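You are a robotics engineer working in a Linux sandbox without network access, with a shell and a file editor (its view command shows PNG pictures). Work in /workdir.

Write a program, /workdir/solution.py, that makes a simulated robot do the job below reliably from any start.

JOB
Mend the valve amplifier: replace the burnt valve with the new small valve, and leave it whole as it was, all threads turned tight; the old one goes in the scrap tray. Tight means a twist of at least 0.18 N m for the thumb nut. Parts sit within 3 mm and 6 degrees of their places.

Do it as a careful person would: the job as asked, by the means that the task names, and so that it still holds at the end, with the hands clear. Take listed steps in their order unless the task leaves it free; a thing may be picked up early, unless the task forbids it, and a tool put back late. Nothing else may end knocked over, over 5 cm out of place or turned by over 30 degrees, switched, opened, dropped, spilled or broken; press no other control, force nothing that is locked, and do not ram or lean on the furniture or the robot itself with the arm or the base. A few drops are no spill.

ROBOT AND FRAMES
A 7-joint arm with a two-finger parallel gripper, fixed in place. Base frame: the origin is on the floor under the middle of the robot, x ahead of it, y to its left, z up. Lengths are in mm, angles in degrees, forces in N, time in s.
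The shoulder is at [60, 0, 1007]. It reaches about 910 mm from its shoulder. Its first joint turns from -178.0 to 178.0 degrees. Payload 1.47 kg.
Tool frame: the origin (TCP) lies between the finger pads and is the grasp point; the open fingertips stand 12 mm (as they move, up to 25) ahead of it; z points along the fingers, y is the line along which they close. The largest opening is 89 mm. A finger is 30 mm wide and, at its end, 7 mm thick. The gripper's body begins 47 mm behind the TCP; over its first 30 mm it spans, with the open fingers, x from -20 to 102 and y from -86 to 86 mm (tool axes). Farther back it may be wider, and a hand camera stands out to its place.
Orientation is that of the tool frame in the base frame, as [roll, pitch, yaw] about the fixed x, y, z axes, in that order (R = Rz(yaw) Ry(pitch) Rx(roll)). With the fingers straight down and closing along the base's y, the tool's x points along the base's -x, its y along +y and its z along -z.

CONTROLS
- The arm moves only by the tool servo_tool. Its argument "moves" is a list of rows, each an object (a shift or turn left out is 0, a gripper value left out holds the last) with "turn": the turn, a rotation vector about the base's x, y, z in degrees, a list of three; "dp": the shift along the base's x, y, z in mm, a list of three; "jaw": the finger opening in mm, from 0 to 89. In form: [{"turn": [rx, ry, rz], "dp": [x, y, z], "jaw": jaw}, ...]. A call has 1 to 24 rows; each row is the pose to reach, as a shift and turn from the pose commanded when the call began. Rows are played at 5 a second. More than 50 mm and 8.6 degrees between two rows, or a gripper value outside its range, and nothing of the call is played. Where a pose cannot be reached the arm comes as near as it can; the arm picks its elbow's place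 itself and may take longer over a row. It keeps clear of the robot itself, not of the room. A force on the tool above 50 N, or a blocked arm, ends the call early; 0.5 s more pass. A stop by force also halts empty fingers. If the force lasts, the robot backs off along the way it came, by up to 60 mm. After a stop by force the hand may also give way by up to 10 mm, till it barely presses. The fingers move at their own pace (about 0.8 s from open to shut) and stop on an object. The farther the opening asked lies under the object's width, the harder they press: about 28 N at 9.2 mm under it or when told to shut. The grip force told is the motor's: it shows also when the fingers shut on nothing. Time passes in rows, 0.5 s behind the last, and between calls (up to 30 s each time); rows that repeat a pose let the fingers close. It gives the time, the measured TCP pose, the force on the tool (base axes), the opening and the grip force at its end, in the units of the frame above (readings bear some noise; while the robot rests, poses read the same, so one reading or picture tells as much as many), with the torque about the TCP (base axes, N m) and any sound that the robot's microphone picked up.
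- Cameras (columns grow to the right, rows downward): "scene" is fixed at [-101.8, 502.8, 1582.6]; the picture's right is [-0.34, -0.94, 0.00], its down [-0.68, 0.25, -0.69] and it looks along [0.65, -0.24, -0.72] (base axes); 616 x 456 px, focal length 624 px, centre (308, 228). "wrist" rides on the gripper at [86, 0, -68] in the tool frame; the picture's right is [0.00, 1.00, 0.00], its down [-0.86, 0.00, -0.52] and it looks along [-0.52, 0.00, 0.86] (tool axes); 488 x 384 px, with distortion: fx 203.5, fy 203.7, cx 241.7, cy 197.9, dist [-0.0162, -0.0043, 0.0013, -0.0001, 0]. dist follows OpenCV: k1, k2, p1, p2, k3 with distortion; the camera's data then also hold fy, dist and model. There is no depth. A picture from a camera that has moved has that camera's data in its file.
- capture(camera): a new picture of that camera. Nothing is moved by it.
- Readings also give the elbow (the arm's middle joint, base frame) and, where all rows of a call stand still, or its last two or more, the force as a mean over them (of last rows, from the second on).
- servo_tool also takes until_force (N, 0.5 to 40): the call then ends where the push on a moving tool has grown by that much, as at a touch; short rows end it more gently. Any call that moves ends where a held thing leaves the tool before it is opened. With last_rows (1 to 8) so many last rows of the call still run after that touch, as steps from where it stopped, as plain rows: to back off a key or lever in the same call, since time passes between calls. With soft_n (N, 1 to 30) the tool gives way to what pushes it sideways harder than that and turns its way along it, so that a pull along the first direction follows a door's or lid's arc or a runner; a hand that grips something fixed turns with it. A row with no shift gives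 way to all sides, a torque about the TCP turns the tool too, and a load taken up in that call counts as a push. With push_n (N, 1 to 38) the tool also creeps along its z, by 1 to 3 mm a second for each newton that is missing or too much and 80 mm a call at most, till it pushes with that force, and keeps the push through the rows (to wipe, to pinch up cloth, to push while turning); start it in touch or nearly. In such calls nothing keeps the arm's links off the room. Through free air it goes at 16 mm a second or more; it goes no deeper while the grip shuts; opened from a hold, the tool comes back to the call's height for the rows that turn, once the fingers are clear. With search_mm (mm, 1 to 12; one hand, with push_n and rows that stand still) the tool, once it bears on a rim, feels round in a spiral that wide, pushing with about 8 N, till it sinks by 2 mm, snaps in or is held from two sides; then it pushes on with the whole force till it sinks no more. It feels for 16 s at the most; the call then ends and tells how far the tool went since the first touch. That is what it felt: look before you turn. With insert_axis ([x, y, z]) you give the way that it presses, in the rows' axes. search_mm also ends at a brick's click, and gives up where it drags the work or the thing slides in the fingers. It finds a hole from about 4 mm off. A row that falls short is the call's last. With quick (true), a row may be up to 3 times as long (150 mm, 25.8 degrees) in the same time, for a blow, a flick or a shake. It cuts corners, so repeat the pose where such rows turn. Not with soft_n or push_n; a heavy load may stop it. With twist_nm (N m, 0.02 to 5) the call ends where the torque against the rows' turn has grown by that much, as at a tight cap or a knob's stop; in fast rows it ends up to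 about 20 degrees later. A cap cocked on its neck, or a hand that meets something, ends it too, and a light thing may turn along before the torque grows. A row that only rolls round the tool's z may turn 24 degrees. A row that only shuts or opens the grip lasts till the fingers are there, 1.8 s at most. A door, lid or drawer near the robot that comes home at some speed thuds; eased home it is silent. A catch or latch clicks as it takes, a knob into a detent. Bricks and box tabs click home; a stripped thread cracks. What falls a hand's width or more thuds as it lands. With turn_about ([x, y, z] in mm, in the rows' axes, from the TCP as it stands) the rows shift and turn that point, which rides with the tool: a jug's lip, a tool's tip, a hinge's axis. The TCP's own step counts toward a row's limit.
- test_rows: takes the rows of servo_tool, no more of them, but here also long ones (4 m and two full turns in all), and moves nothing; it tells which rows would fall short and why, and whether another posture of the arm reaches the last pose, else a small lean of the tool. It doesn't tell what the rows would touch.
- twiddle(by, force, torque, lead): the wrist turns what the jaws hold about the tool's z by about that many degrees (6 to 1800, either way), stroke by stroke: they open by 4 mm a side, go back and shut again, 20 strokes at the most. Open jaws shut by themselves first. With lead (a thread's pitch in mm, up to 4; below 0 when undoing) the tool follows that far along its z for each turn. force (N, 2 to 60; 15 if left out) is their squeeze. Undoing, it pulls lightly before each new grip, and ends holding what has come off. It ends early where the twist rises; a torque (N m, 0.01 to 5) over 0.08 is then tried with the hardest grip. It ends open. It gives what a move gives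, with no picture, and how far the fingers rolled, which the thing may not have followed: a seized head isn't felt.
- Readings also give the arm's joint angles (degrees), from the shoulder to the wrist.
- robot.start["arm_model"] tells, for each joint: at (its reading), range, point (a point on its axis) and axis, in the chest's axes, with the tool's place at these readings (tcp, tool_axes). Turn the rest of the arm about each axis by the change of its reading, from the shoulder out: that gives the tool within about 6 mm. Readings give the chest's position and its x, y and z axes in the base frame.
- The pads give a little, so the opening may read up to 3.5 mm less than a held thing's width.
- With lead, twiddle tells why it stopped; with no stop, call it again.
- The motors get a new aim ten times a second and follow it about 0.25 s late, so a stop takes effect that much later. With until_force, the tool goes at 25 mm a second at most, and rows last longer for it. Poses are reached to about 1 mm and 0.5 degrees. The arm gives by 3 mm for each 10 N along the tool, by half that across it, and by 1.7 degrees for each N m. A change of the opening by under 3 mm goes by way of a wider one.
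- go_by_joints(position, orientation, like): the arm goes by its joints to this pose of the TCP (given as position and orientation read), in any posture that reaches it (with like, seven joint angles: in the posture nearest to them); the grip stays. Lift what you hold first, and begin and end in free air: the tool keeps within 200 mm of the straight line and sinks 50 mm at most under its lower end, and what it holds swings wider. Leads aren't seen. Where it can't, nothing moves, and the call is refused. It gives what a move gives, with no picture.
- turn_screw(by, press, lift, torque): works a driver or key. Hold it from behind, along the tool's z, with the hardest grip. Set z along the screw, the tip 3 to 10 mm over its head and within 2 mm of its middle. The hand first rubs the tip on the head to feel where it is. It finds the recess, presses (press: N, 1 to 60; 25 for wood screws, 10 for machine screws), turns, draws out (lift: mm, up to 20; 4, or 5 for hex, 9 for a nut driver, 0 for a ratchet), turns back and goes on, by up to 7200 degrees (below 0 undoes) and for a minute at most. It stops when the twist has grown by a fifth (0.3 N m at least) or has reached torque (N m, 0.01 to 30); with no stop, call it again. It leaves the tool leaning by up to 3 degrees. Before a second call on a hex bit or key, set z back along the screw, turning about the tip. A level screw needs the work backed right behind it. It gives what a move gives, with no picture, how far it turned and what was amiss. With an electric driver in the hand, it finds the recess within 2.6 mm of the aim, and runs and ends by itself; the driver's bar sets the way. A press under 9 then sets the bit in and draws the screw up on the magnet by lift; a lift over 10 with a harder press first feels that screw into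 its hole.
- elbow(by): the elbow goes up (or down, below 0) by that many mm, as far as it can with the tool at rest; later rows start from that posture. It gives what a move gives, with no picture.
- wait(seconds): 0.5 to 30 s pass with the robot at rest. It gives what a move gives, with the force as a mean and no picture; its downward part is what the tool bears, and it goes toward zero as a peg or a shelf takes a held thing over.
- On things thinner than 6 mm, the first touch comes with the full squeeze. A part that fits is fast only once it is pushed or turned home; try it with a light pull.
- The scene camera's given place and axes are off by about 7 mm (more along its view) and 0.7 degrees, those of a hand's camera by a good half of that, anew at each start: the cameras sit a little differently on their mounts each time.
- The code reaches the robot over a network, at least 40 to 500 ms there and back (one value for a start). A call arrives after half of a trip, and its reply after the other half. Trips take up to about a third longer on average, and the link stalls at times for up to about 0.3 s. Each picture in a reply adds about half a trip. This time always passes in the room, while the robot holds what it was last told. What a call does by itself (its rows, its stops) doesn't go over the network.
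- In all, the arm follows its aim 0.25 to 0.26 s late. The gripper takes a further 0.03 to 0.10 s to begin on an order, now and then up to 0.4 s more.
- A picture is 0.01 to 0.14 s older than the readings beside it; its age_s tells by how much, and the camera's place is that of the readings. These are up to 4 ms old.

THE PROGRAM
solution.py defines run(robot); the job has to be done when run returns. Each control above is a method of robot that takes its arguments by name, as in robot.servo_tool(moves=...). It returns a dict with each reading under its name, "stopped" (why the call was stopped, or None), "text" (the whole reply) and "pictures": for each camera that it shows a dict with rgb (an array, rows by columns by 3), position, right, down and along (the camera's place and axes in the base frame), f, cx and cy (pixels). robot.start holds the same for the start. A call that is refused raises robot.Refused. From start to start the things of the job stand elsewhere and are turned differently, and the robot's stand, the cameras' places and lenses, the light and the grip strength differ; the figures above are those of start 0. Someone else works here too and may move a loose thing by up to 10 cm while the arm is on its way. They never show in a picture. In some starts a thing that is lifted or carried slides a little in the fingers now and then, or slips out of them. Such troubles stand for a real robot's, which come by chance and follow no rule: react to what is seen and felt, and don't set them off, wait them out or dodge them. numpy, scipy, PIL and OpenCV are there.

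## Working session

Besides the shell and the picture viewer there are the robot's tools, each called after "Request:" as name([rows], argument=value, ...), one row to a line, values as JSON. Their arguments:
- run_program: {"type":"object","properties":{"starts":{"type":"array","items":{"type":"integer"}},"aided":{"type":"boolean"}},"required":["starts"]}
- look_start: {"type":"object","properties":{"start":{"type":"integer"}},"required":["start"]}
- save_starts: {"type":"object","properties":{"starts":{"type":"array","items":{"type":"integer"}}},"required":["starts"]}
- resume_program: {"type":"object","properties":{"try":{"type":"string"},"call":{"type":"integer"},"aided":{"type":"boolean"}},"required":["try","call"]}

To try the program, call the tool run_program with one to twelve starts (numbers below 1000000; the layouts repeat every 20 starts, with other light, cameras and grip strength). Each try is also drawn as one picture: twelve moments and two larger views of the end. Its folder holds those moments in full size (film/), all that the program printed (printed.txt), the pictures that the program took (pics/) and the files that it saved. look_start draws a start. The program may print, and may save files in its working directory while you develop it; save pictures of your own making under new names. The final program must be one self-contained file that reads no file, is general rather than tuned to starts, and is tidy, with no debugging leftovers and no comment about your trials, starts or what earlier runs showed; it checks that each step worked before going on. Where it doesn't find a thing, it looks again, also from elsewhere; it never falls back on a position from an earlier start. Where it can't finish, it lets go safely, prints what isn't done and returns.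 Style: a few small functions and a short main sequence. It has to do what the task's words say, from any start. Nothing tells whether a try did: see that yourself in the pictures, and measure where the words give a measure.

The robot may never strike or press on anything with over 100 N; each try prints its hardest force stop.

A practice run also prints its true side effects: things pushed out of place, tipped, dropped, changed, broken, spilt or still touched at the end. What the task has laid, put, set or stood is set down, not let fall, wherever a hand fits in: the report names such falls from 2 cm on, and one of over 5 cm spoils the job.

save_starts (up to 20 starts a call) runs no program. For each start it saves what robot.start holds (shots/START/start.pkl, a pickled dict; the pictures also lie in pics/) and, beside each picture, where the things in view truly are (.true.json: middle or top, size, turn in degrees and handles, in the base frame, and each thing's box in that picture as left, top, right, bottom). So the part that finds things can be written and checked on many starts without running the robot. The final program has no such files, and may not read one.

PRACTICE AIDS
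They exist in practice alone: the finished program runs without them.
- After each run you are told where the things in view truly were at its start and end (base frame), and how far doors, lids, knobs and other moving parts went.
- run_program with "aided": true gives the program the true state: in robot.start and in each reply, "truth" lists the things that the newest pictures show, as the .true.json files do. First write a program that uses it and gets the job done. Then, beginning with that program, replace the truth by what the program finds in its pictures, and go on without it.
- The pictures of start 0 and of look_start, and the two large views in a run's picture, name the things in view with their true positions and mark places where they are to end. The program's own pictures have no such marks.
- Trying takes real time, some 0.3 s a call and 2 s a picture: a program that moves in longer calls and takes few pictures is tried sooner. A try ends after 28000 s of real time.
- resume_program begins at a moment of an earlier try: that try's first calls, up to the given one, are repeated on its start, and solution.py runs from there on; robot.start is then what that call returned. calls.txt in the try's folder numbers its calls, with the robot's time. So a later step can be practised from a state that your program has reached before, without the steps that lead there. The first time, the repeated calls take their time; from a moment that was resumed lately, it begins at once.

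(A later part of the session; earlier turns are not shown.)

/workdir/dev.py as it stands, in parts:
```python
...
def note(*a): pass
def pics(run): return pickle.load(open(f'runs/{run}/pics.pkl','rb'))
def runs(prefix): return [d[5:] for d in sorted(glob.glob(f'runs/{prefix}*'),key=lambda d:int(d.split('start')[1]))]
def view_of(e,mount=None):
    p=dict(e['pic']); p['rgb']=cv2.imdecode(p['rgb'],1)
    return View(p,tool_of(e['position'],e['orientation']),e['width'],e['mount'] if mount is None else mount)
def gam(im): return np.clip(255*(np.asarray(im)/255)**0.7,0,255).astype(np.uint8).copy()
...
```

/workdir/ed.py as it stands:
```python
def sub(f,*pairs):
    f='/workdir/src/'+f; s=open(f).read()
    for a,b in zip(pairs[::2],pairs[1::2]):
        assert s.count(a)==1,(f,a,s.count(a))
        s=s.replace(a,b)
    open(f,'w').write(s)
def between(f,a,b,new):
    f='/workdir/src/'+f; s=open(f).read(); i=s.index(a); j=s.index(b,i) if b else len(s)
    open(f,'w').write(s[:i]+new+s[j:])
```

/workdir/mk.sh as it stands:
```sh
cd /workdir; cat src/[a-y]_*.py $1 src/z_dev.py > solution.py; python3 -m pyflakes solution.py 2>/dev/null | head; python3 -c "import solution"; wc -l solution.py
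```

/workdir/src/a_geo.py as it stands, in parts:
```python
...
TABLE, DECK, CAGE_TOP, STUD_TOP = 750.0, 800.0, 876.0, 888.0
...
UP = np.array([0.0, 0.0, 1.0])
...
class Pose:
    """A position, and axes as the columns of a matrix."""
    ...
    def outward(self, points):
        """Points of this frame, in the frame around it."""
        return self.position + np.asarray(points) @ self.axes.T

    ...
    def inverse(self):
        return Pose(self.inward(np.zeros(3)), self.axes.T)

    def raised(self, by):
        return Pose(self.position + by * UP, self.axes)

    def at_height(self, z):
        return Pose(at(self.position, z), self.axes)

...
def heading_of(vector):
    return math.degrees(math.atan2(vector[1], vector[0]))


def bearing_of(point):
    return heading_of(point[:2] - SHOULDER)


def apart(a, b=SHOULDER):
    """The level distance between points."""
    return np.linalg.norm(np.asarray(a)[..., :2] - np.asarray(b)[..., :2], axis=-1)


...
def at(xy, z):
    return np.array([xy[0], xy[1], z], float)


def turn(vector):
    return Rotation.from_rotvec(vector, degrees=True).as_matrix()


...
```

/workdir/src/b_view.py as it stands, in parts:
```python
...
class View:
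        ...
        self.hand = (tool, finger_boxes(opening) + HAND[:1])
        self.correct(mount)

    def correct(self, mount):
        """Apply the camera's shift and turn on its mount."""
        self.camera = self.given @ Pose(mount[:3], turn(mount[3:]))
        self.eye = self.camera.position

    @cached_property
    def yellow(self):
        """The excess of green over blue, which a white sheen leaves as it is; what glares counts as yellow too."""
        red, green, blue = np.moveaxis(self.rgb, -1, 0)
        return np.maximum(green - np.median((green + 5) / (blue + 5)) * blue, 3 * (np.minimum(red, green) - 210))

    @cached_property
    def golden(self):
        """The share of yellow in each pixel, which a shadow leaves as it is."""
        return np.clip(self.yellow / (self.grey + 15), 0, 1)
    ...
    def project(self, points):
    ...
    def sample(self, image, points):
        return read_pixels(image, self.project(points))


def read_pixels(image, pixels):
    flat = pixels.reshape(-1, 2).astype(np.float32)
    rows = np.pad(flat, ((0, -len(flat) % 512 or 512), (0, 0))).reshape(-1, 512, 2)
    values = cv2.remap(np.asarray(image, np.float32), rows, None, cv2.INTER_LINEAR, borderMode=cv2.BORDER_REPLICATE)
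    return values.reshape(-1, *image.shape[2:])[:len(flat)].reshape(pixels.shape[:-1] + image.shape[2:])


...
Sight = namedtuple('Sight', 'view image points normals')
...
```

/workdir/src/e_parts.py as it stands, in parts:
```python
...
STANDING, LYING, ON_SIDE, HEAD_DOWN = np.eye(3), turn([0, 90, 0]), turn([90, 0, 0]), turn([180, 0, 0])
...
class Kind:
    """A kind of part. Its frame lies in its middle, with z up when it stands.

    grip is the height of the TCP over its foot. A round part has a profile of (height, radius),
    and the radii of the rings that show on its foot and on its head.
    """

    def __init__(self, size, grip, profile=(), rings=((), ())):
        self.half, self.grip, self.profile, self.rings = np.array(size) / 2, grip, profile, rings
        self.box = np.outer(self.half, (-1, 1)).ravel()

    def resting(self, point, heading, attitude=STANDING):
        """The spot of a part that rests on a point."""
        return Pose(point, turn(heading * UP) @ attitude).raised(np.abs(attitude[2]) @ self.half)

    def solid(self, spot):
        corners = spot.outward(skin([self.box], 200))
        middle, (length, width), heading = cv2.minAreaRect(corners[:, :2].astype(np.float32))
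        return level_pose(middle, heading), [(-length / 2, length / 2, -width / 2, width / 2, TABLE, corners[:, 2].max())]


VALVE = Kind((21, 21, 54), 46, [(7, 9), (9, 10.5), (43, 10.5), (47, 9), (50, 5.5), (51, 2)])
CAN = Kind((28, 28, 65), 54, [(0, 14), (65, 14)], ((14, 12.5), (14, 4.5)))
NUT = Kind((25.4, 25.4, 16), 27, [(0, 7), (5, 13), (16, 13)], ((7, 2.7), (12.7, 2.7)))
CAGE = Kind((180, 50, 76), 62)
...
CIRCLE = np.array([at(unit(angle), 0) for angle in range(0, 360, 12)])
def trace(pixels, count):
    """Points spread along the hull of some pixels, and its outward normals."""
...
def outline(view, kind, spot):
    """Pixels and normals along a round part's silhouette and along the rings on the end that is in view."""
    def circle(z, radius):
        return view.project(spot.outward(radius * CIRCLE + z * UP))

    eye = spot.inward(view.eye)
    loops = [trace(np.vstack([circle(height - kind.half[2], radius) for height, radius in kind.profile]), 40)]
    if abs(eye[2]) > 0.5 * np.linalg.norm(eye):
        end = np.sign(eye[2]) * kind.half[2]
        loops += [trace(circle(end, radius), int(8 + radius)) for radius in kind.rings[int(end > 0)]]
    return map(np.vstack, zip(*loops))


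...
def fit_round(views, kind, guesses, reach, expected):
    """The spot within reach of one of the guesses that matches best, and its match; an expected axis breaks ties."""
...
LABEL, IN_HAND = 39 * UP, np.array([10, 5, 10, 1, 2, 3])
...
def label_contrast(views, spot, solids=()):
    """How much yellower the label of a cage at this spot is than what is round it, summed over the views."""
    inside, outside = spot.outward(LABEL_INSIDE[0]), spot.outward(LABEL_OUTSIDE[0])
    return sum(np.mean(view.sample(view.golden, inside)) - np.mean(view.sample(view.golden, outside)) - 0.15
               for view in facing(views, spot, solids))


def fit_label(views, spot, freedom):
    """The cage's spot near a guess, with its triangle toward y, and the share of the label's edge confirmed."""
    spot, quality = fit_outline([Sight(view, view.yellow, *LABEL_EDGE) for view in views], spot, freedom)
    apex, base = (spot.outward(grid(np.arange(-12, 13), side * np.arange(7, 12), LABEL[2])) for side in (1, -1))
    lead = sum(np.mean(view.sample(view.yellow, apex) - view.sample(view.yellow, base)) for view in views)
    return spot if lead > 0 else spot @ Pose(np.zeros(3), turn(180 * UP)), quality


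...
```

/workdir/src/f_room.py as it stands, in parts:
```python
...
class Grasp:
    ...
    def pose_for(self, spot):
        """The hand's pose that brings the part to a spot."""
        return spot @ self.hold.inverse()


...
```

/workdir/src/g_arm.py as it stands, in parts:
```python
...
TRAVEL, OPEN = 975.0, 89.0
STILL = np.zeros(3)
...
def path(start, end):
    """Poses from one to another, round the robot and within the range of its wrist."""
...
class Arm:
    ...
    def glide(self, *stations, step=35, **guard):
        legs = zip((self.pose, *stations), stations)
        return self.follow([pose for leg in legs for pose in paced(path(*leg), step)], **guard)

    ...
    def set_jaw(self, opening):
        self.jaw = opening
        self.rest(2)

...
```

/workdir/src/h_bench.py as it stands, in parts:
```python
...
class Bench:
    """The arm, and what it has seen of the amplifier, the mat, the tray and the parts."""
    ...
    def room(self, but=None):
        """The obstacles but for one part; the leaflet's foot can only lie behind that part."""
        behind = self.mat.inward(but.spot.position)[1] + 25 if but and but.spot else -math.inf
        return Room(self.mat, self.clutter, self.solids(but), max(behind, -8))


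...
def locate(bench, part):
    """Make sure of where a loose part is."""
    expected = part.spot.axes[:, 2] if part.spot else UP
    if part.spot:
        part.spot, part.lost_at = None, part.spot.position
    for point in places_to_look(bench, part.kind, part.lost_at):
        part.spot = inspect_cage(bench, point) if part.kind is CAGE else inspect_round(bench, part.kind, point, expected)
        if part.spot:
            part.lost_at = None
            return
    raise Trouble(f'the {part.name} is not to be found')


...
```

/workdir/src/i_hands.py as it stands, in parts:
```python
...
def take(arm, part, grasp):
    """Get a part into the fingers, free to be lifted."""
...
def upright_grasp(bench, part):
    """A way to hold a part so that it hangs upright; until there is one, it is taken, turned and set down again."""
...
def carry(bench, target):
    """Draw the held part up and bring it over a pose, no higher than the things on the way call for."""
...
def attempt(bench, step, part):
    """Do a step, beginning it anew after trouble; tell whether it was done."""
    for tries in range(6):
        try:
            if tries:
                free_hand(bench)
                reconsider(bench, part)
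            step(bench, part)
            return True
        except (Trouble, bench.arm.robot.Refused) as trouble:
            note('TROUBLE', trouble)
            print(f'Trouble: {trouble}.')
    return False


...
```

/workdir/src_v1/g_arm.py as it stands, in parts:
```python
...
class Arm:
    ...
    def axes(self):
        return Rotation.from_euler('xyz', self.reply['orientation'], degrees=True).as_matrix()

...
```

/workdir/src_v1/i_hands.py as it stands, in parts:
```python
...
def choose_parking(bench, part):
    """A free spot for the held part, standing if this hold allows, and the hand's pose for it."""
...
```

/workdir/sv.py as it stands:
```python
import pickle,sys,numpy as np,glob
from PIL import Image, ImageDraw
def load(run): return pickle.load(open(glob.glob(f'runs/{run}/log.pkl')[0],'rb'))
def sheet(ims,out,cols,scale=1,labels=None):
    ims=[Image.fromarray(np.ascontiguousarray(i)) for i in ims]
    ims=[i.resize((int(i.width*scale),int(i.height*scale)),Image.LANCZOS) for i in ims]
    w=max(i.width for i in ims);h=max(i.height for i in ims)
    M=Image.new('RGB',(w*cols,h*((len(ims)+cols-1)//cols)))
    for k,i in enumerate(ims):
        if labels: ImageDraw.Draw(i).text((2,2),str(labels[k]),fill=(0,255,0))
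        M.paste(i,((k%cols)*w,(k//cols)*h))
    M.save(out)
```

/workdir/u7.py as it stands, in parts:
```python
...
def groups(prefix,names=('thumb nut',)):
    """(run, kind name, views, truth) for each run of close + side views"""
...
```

View /workdir/view/a.png

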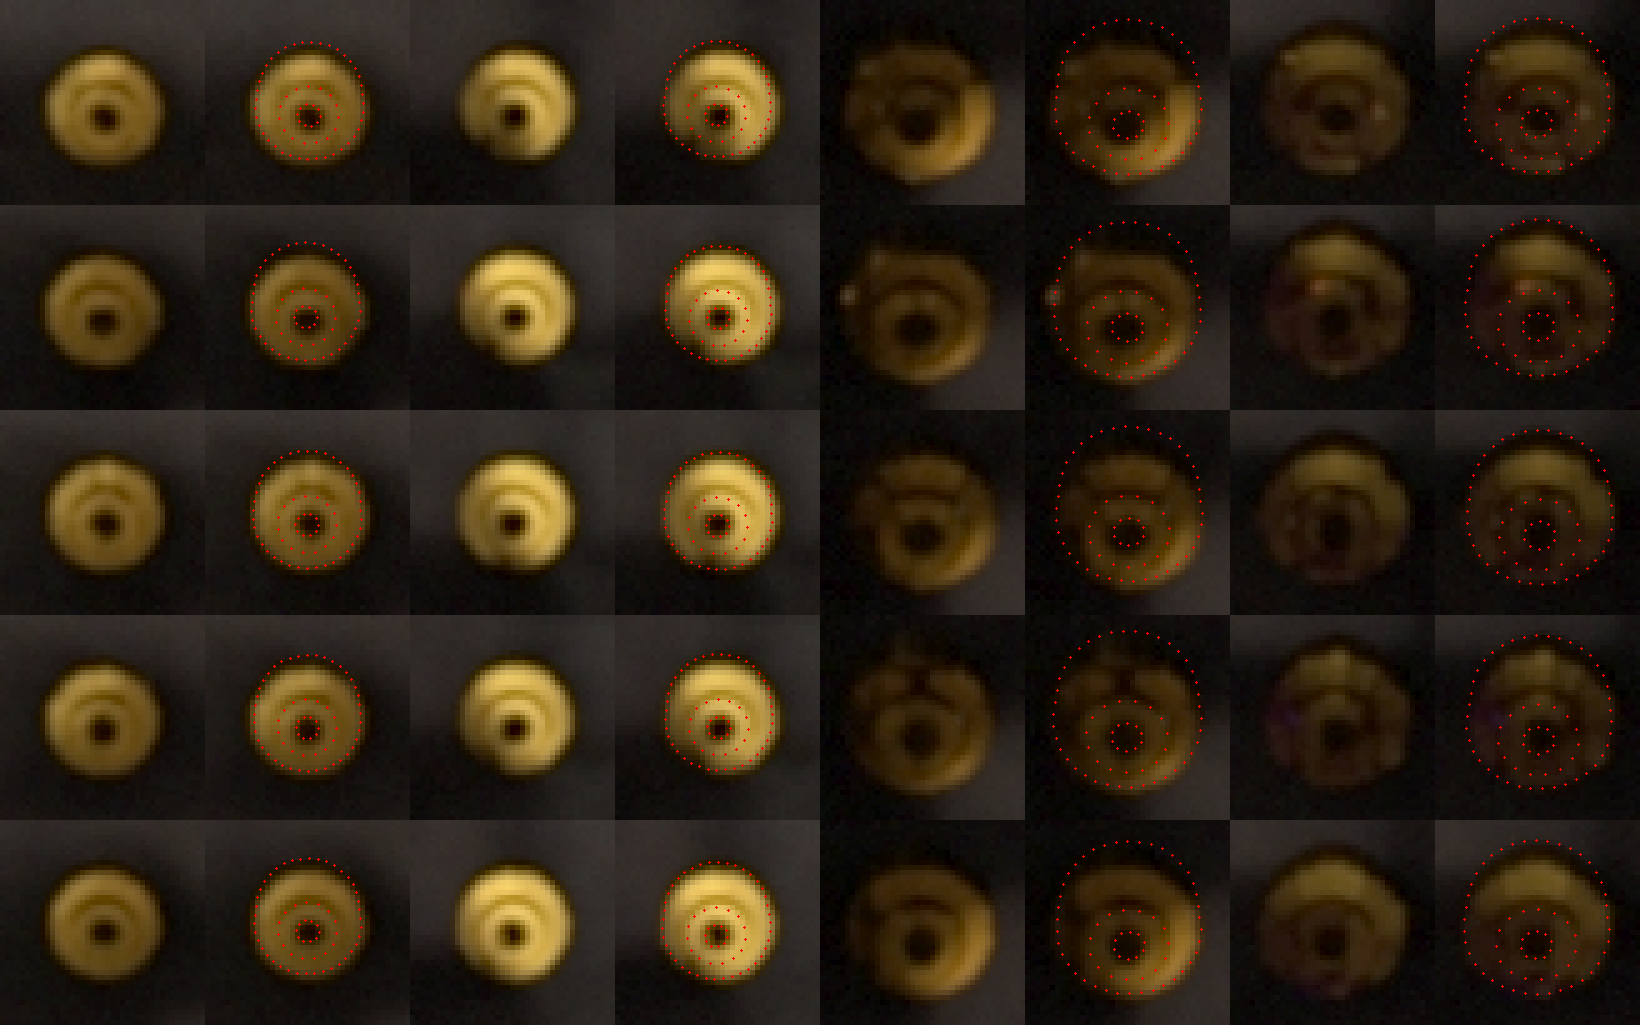

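```bash
cd /workdir && cat > e1.py <<'EOF'
from ed import *
sub('e_parts.py','''    and the radii of the rings that show on its foot and on its head.''','''    and the same for the rings that show from its foot and from its head.''',
'''CAN = Kind((28, 28, 65), 54, [(0, 14), (65, 14)], ((14, 12.5), (14, 4.5)))''','''CAN = Kind((28, 28, 65), 54, [(0, 14), (65, 14)], ([(0, 14), (0, 12.5)], [(65, 14), (65, 4.5)]))''',
'''((7, 2.7), (12.7, 2.7)))''','''([(5, 12.7), (0, 7), (0, 2.7)], [(16, 12.7), (16, 2.7)]))''',
'''    def circle(z, radius):
        return view.project(spot.outward(radius * CIRCLE + z * UP))
''','''    def circle(height, radius):
        return view.project(spot.outward(radius * CIRCLE + (height - kind.half[2]) * UP))
''','''circle(height - kind.half[2], radius) for height, radius in kind.profile''','''circle(*ring) for ring in kind.profile''',
'''        end = np.sign(eye[2]) * kind.half[2]
        loops += [trace(circle(end, radius), int(8 + radius)) for radius in kind.rings[int(end > 0)]]
''','''        loops += [trace(circle(*ring), int(8 + ring[1])) for ring in kind.rings[int(eye[2] > 0)]]
''')
EOF
python3 e1.py; cat > u9.py <<'EOF'
from u7 import *
att=[(0, STANDING), *((heading, LYING) for heading in range(0, 360, 15)),(0,HEAD_DOWN)]
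G=[(r,vs,t) for p in ('031','032') for r,vs,t in groups(p)]
pickle.dump([(r,[(v.__dict__) for v in vs],t) for r,vs,t in []],open('/tmp/x.pkl','wb'))
for r,vs,t in G:
    p=at(t['centre'],TABLE)+(2,-1,0); out=[]
    for a in (att[:1],att[1:-1],att[-1:]):
        s,m=fit_round(vs,NUT,[NUT.resting(p,*x) for x in a],6,UP); out.append(f'{apart(s.position,t["centre"]):.1f} {m:.2f} |')
    print(r,t['tilt'],*out)
EOF
python3 u9.py; python3 - <<'EOF'
import sys; sys.path.insert(0,'/workdir')
from dev import *
P=pics('032_start6'); v=view_of(P[24])
cv2.imwrite('view/a.png',cv2.resize(np.hstack([gam(v.rgb),np.dstack([np.uint8(np.clip(v.yellow*2,0,255))]*3)]),None,fx=1.5,fy=1.5)[...,::-1])
import json
for k in range(20):
    T=json.load(open(glob.glob(f'shots/{k}/pics/*scene*.true.json')[0])); T=T['things'] if isinstance(T,dict) and 'things' in T else T
    a=[t for t in T if t['name']=='valve amplifier'][0]; c=a.get('centre',a.get('middle')); print(k,int(bearing_of(np.array(c))),int(apart(c)),end='; ')
EOF
```

```text
031_start4 0 1.0 0.52 | 0.7 0.42 | 2.3 0.28 |
031_start4 0 0.6 0.58 | 0.4 0.50 | 2.0 0.27 |
031_start5 0 1.2 0.49 | 2.9 0.41 | 1.5 0.24 |
031_start5 0 1.2 0.59 | 3.6 0.50 | 2.2 0.31 |
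032_start0 0 0.6 0.53 | 1.8 0.40 | 1.1 0.27 |
032_start0 0 0.7 0.55 | 2.7 0.44 | 1.0 0.29 |
032_start1 0 1.1 0.51 | 1.1 0.41 | 2.0 0.28 |
032_start1 0 1.0 0.57 | 0.9 0.44 | 2.3 0.28 |
032_start3 0 1.0 0.48 | 2.8 0.44 | 1.2 0.25 |
032_start3 0 0.2 0.56 | 3.2 0.49 | 2.0 0.29 |
032_start3 0 0.4 0.49 | 2.8 0.41 | 2.2 0.26 |
032_start3 0 0.4 0.57 | 3.2 0.47 | 0.8 0.30 |
032_start7 0 1.0 0.50 | 2.7 0.41 | 2.5 0.26 |
032_start7 0 0.8 0.52 | 2.9 0.44 | 1.8 0.28 |
032_start8 0 0.9 0.55 | 2.2 0.48 | 2.2 0.31 |
032_start8 0 0.8 0.57 | 2.1 0.46 | 2.1 0.30 |
032_start9 0 0.7 0.55 | 2.2 0.42 | 2.2 0.30 |
032_start9 0 0.5 0.54 | 3.3 0.46 | 2.0 0.28 |
032_start11 180 1.5 0.51 | 2.5 0.47 | 1.3 0.47 |
032_start11 180 2.2 0.46 | 3.4 0.45 | 1.3 0.47 |
032_start11 180 1.8 0.51 | 2.8 0.46 | 0.6 0.48 |
032_start11 180 0.6 0.49 | 3.4 0.43 | 0.8 0.48 |
032_start11 180 1.3 0.53 | 2.2 0.46 | 0.8 0.49 |
032_start11 180 1.2 0.47 | 2.1 0.43 | 1.3 0.48 |
032_start12 0 0.4 0.50 | 1.8 0.43 | 1.2 0.26 |
032_start12 0 0.4 0.60 | 3.7 0.49 | 2.0 0.32 |
032_start13 0 1.5 0.54 | 0.6 0.44 | 3.6 0.31 |
032_start13 0 0.8 0.59 | 1.3 0.53 | 2.2 0.30 |
032_start16 0 0.8 0.54 | 2.0 0.46 | 1.1 0.31 |
032_start16 0 0.6 0.49 | 2.6 0.43 | 0.0 0.27 |
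032_start18 0 1.1 0.50 | 2.5 0.41 | 2.2 0.30 |
032_start18 0 0.6 0.56 | 1.6 0.46 | 2.4 0.30 |
0 41 599; 1 44 500; 2 40 559; 3 44 573; 4 53 541; 5 46 511; 6 -57 547; 7 41 617; 8 64 390; 9 46 552; 10 1 562; 11 71 475; 12 48 657; 13 43 658; 14 43 648; 15 45 567; 16 53 528; 17 -5 518; 18 -2 538; 19 51 522; 
```

View /workdir/view/a.png

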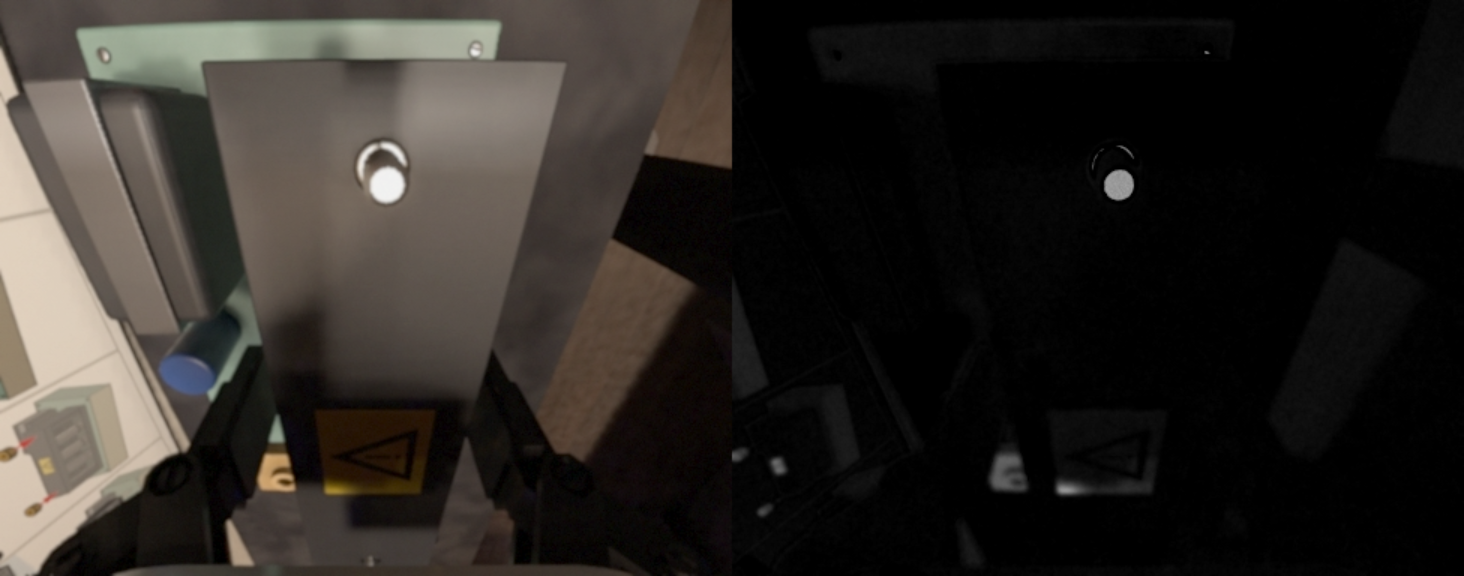

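```bash
cd /workdir && cat > u10.py <<'EOF'
from dev import *
import itertools
E=[(r,e) for p in ('031','032') for r in runs(p) for e in pics(r) if 'hold_by_label' in e['where']]
hold0=Pose((0,0,24),np.diag([1.,-1,-1]))
def cue(v,mode):
    r,g,b=np.moveaxis(v.rgb,-1,0)
    if mode=='g': return v.yellow
    m={'r':r,'rg':(r+g)/2}[mode]
    return np.maximum(m-np.median((m+5)/(b+5))*b,3*(np.minimum(r,g)-210))
for mode in ('g','rg','r'):
    Q=[];X=[]
    for r,e in E:
        v=view_of(e); v.__dict__['yellow']=cue(v,mode); tool=v.hand[0]
        gs=[tool@Pose(d*UP)@hold0 for d in range(-9,22,3)]
        s,q=fit_label([v],max(gs,key=lambda s:label_contrast([v],s)),IN_HAND); seen=tool.inverse()@s
        pitch=heading_of(np.abs(seen.axes[[0,2],0]))
        Q.append(q); X.append([*seen.position,pitch])
    X=np.array(X); print(mode,len(Q),np.round(np.sort(Q)[:14]*100),'x',X[:,0].mean().round(2),X[:,0].std().round(2),'z',X[:,2].mean().round(2),X[:,2].std().round(2),'pitch',np.sort(X[:,3])[-6:])
EOF
python3 u10.py; sed -i 's/int(8 + ring\[1\])/30/' src/e_parts.py; python3 u9.py | awk '{print $2,$4,$7,$10}' | tr '\n' ';'
```

```text
g 85 [41. 41. 41. 42. 44. 48. 76. 82. 89. 91. 92. 92. 92. 94.] x 0.08 0.91 z 23.9 0.81 pitch [2.3 2.6 2.7 5.8 5.8 5.9]
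rg 85 [ 86.  88.  91.  95.  97.  98.  98.  98. 100. 100. 100. 100. 100. 100.] x 0.15 0.9 z 23.85 0.81 pitch [2.4 2.6 2.7 5.8 5.9 6. ]
r 85 [ 88.  95. 100. 100. 100. 100. 100. 100. 100. 100. 100. 100. 100. 100.] x 0.2 0.9 z 23.8 0.81 pitch [2.4 2.6 2.7 5.7 5.9 5.9]
0 0.55 0.42 0.29;0 0.60 0.50 0.28;0 0.48 0.41 0.24;0 0.61 0.50 0.29;0 0.55 0.40 0.28;0 0.56 0.44 0.28;0 0.54 0.41 0.29;0 0.59 0.44 0.30;0 0.49 0.44 0.25;0 0.57 0.49 0.29;0 0.50 0.41 0.25;0 0.59 0.47 0.30;0 0.51 0.41 0.27;0 0.53 0.44 0.29;0 0.57 0.48 0.31;0 0.59 0.46 0.31;0 0.56 0.42 0.29;0 0.55 0.46 0.28;180 0.50 0.47 0.44;180 0.46 0.45 0.44;180 0.50 0.46 0.45;180 0.49 0.43 0.46;180 0.54 0.46 0.47;180 0.47 0.43 0.44;0 0.52 0.43 0.27;0 0.63 0.49 0.32;0 0.56 0.44 0.30;0 0.61 0.53 0.30;0 0.56 0.46 0.32;0 0.52 0.43 0.30;0 0.52 0.41 0.30;0 0.57 0.46 0.30;
```

```bash
cd /workdir && sed -i 's/trace(circle(\*ring), 30)/trace(circle(*ring), int(8 + ring[1]))/' src/e_parts.py && cat > u11.py <<'EOF'
from u7 import *
def ring(vs,pos,z,r,sign):
    o=[]
    for v in vs:
        px,n=trace(v.project(at(pos,TABLE+z)+r*CIRCLE),30); on=read_pixels(v.slopes,px)
        ac,al=(on*n).sum(-1),np.abs((on*n[:,::-1]*[1,-1]).sum(-1))
        e=np.maximum((np.abs(ac) if not sign else sign*ac)-0.7*al,0); o.append((e/(e+0.04)).mean())
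    return np.mean(o)
G=[(r,vs,t) for p in sys.argv[1:] for r,vs,t in groups(p)]
for r,vs,t in G[::1]:
    if t['tilt']==0 and G.index((r,vs,t))%3: continue
    p=at(t['centre'],TABLE)+(2,-1,0); s,m=fit_round(vs,NUT,[NUT.resting(p,0)],6,UP)
    print(r,t['tilt'],np.round([100*ring(vs,s.position,*a) for a in [(16,12.7,0),(16,12.7,-1),(11,12.7,0),(11,12.7,-1),(16,7,0),(16,7,-1),(11,7,0),(11,7,1),(16,2.7,1)]]))
EOF
python3 u11.py 031 032
```

```text
031_start4 0 [77. 71. 60. 59. 15.  6. 23. 22. 79.]
031_start5 0 [87. 84. 68. 61. 14.  8. 23. 19. 87.]
032_start1 0 [78. 77. 57. 55. 17.  6. 28. 24. 77.]
032_start3 0 [75. 69. 63. 57. 14.  4. 26. 23. 85.]
032_start7 0 [79. 78. 56. 55. 18.  4. 28. 26. 73.]
032_start8 0 [80. 74. 69. 66. 15.  6. 23. 19. 88.]
032_start11 180 [68. 66. 80. 80. 27. 19. 46. 41. 82.]
032_start11 180 [64. 58. 76. 75. 32. 19. 53. 33. 74.]
032_start11 180 [68. 66. 79. 79. 34. 24. 44. 33. 80.]
032_start11 180 [65. 61. 76. 76. 39. 34. 43. 24. 82.]
032_start11 180 [70. 68. 81. 81. 41. 31. 48. 39. 84.]
032_start11 180 [61. 58. 78. 78. 31. 25. 40. 25. 79.]
032_start12 0 [76. 72. 56. 53. 13.  4. 30. 27. 77.]
032_start13 0 [86. 82. 67. 65. 15.  8. 24. 16. 88.]
032_start18 0 [76. 68. 64. 61. 22.  8. 21. 18. 77.]
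```

```bash
cd /workdir && sed -i 's/\[(5, 12.7), (0, 7), (0, 2.7)\]/[(5, 12.7), (0, 2.7)]/' src/e_parts.py; python3 u9.py | awk '{print $2,$4,$7,$10}' | tr '\n' ';'
```

```text
0 0.52 0.42 0.35;0 0.58 0.50 0.36;0 0.49 0.41 0.30;0 0.59 0.50 0.39;0 0.53 0.40 0.33;0 0.55 0.44 0.36;0 0.51 0.41 0.35;0 0.57 0.44 0.35;0 0.48 0.44 0.32;0 0.56 0.49 0.37;0 0.49 0.41 0.33;0 0.57 0.47 0.38;0 0.50 0.41 0.34;0 0.52 0.44 0.35;0 0.55 0.48 0.38;0 0.57 0.46 0.38;0 0.55 0.42 0.38;0 0.54 0.46 0.35;180 0.51 0.47 0.58;180 0.46 0.45 0.56;180 0.51 0.46 0.58;180 0.49 0.43 0.57;180 0.53 0.46 0.59;180 0.47 0.43 0.57;0 0.50 0.43 0.34;0 0.60 0.49 0.42;0 0.54 0.44 0.40;0 0.59 0.53 0.39;0 0.54 0.46 0.39;0 0.49 0.43 0.34;0 0.50 0.41 0.39;0 0.56 0.46 0.38;
```

```bash
cd /workdir && cat > e1.py <<'EOF'
from ed import *
between('b_view.py','''    @cached_property
    def yellow(self):''','''    @cached_property
    def slopes''','''    def excess(self, channel):
        """A channel's excess over blue, which a white sheen leaves as it is; what glares counts as yellow."""
        own, blue = self.rgb[..., channel], self.rgb[..., 2]
        return np.maximum(own - np.median((own + 5) / (blue + 5)) * blue, 3 * (self.rgb[..., :2].min(2) - 210))

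    @cached_property
    def warm(self):
        return self.excess(0)

    @cached_property
    def golden(self):
        """The share of yellow in each pixel, which a shadow leaves as it is."""
        return np.clip(self.excess(1) / (self.grey + 15), 0, 1)

''')
sub('e_parts.py','Sight(view, view.yellow,','Sight(view, view.warm,','view.sample(view.yellow, apex) - view.sample(view.yellow, base)','view.sample(view.warm, apex) - view.sample(view.warm, base)')
sub('h_bench.py','if part.spot else UP','if part.spot else STILL')
sub('i_hands.py','for tries in range(6)','for tries in range(8)')
EOF
python3 e1.py; grep -n "yellow" src/*.py | grep -v '"""'; cat > x_drop.py <<'EOF'

def drop(bench, part, rng, high):
    arm = bench.arm
    take(arm, part, upright_grasp(bench, part))
    spot = choose_parking(bench.room(), arm.grasp, arm.pose.position)
    pose = arm.grasp.pose_for(spot).raised(high)
    carry(bench, pose)
    tilt = rng.uniform(15, 55) * rng.choice([-1, 1]) if part.kind is not CAGE else rng.uniform(10, 35) * rng.choice([-1, 1])
    axis = np.array([0, 1, 0]) if part.kind is not CAGE else np.array([1, 0, 0])
    arm.glide(pose @ Pose(STILL, turn(tilt * axis)), step=15)
    arm.load = None
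    arm.set_jaw(arm.grasp.opening)
    part.fitted, part.lost_at = False, arm.pose.position
    note('DROPPED', part.name, tilt)
    arm.glide(pose.at_height(TRAVEL))

def run(robot):
    bench = Bench(robot)
    rng = np.random.default_rng(int(robot.start['position'][0] * 10))
    for step in [(make_ready, bench.new), *[(take_off, part) for part in (*bench.nuts, bench.cage, bench.can)]]:
        if not attempt(bench, *step):
            return
    for part in [bench.nuts[0], bench.can, bench.nuts[1], bench.new, bench.nuts[0], bench.can, bench.cage]:
        if attempt(bench, lambda b, p: drop(b, p, rng, 70), part):
            print(part.name, attempt(bench, upright_grasp, part), end='; ')
EOF
bash mk.sh x_drop.py
```

```text
src/e_parts.py:143:            yellow = ndimage.gaussian_filter(view.sample(view.golden, plane) * view.shows(plane), 4)
src/e_parts.py:144:            for point, heading in itertools.product(peaks(yellow, plane, 4), range(0, 360, 20)):
1519 solution.py
```

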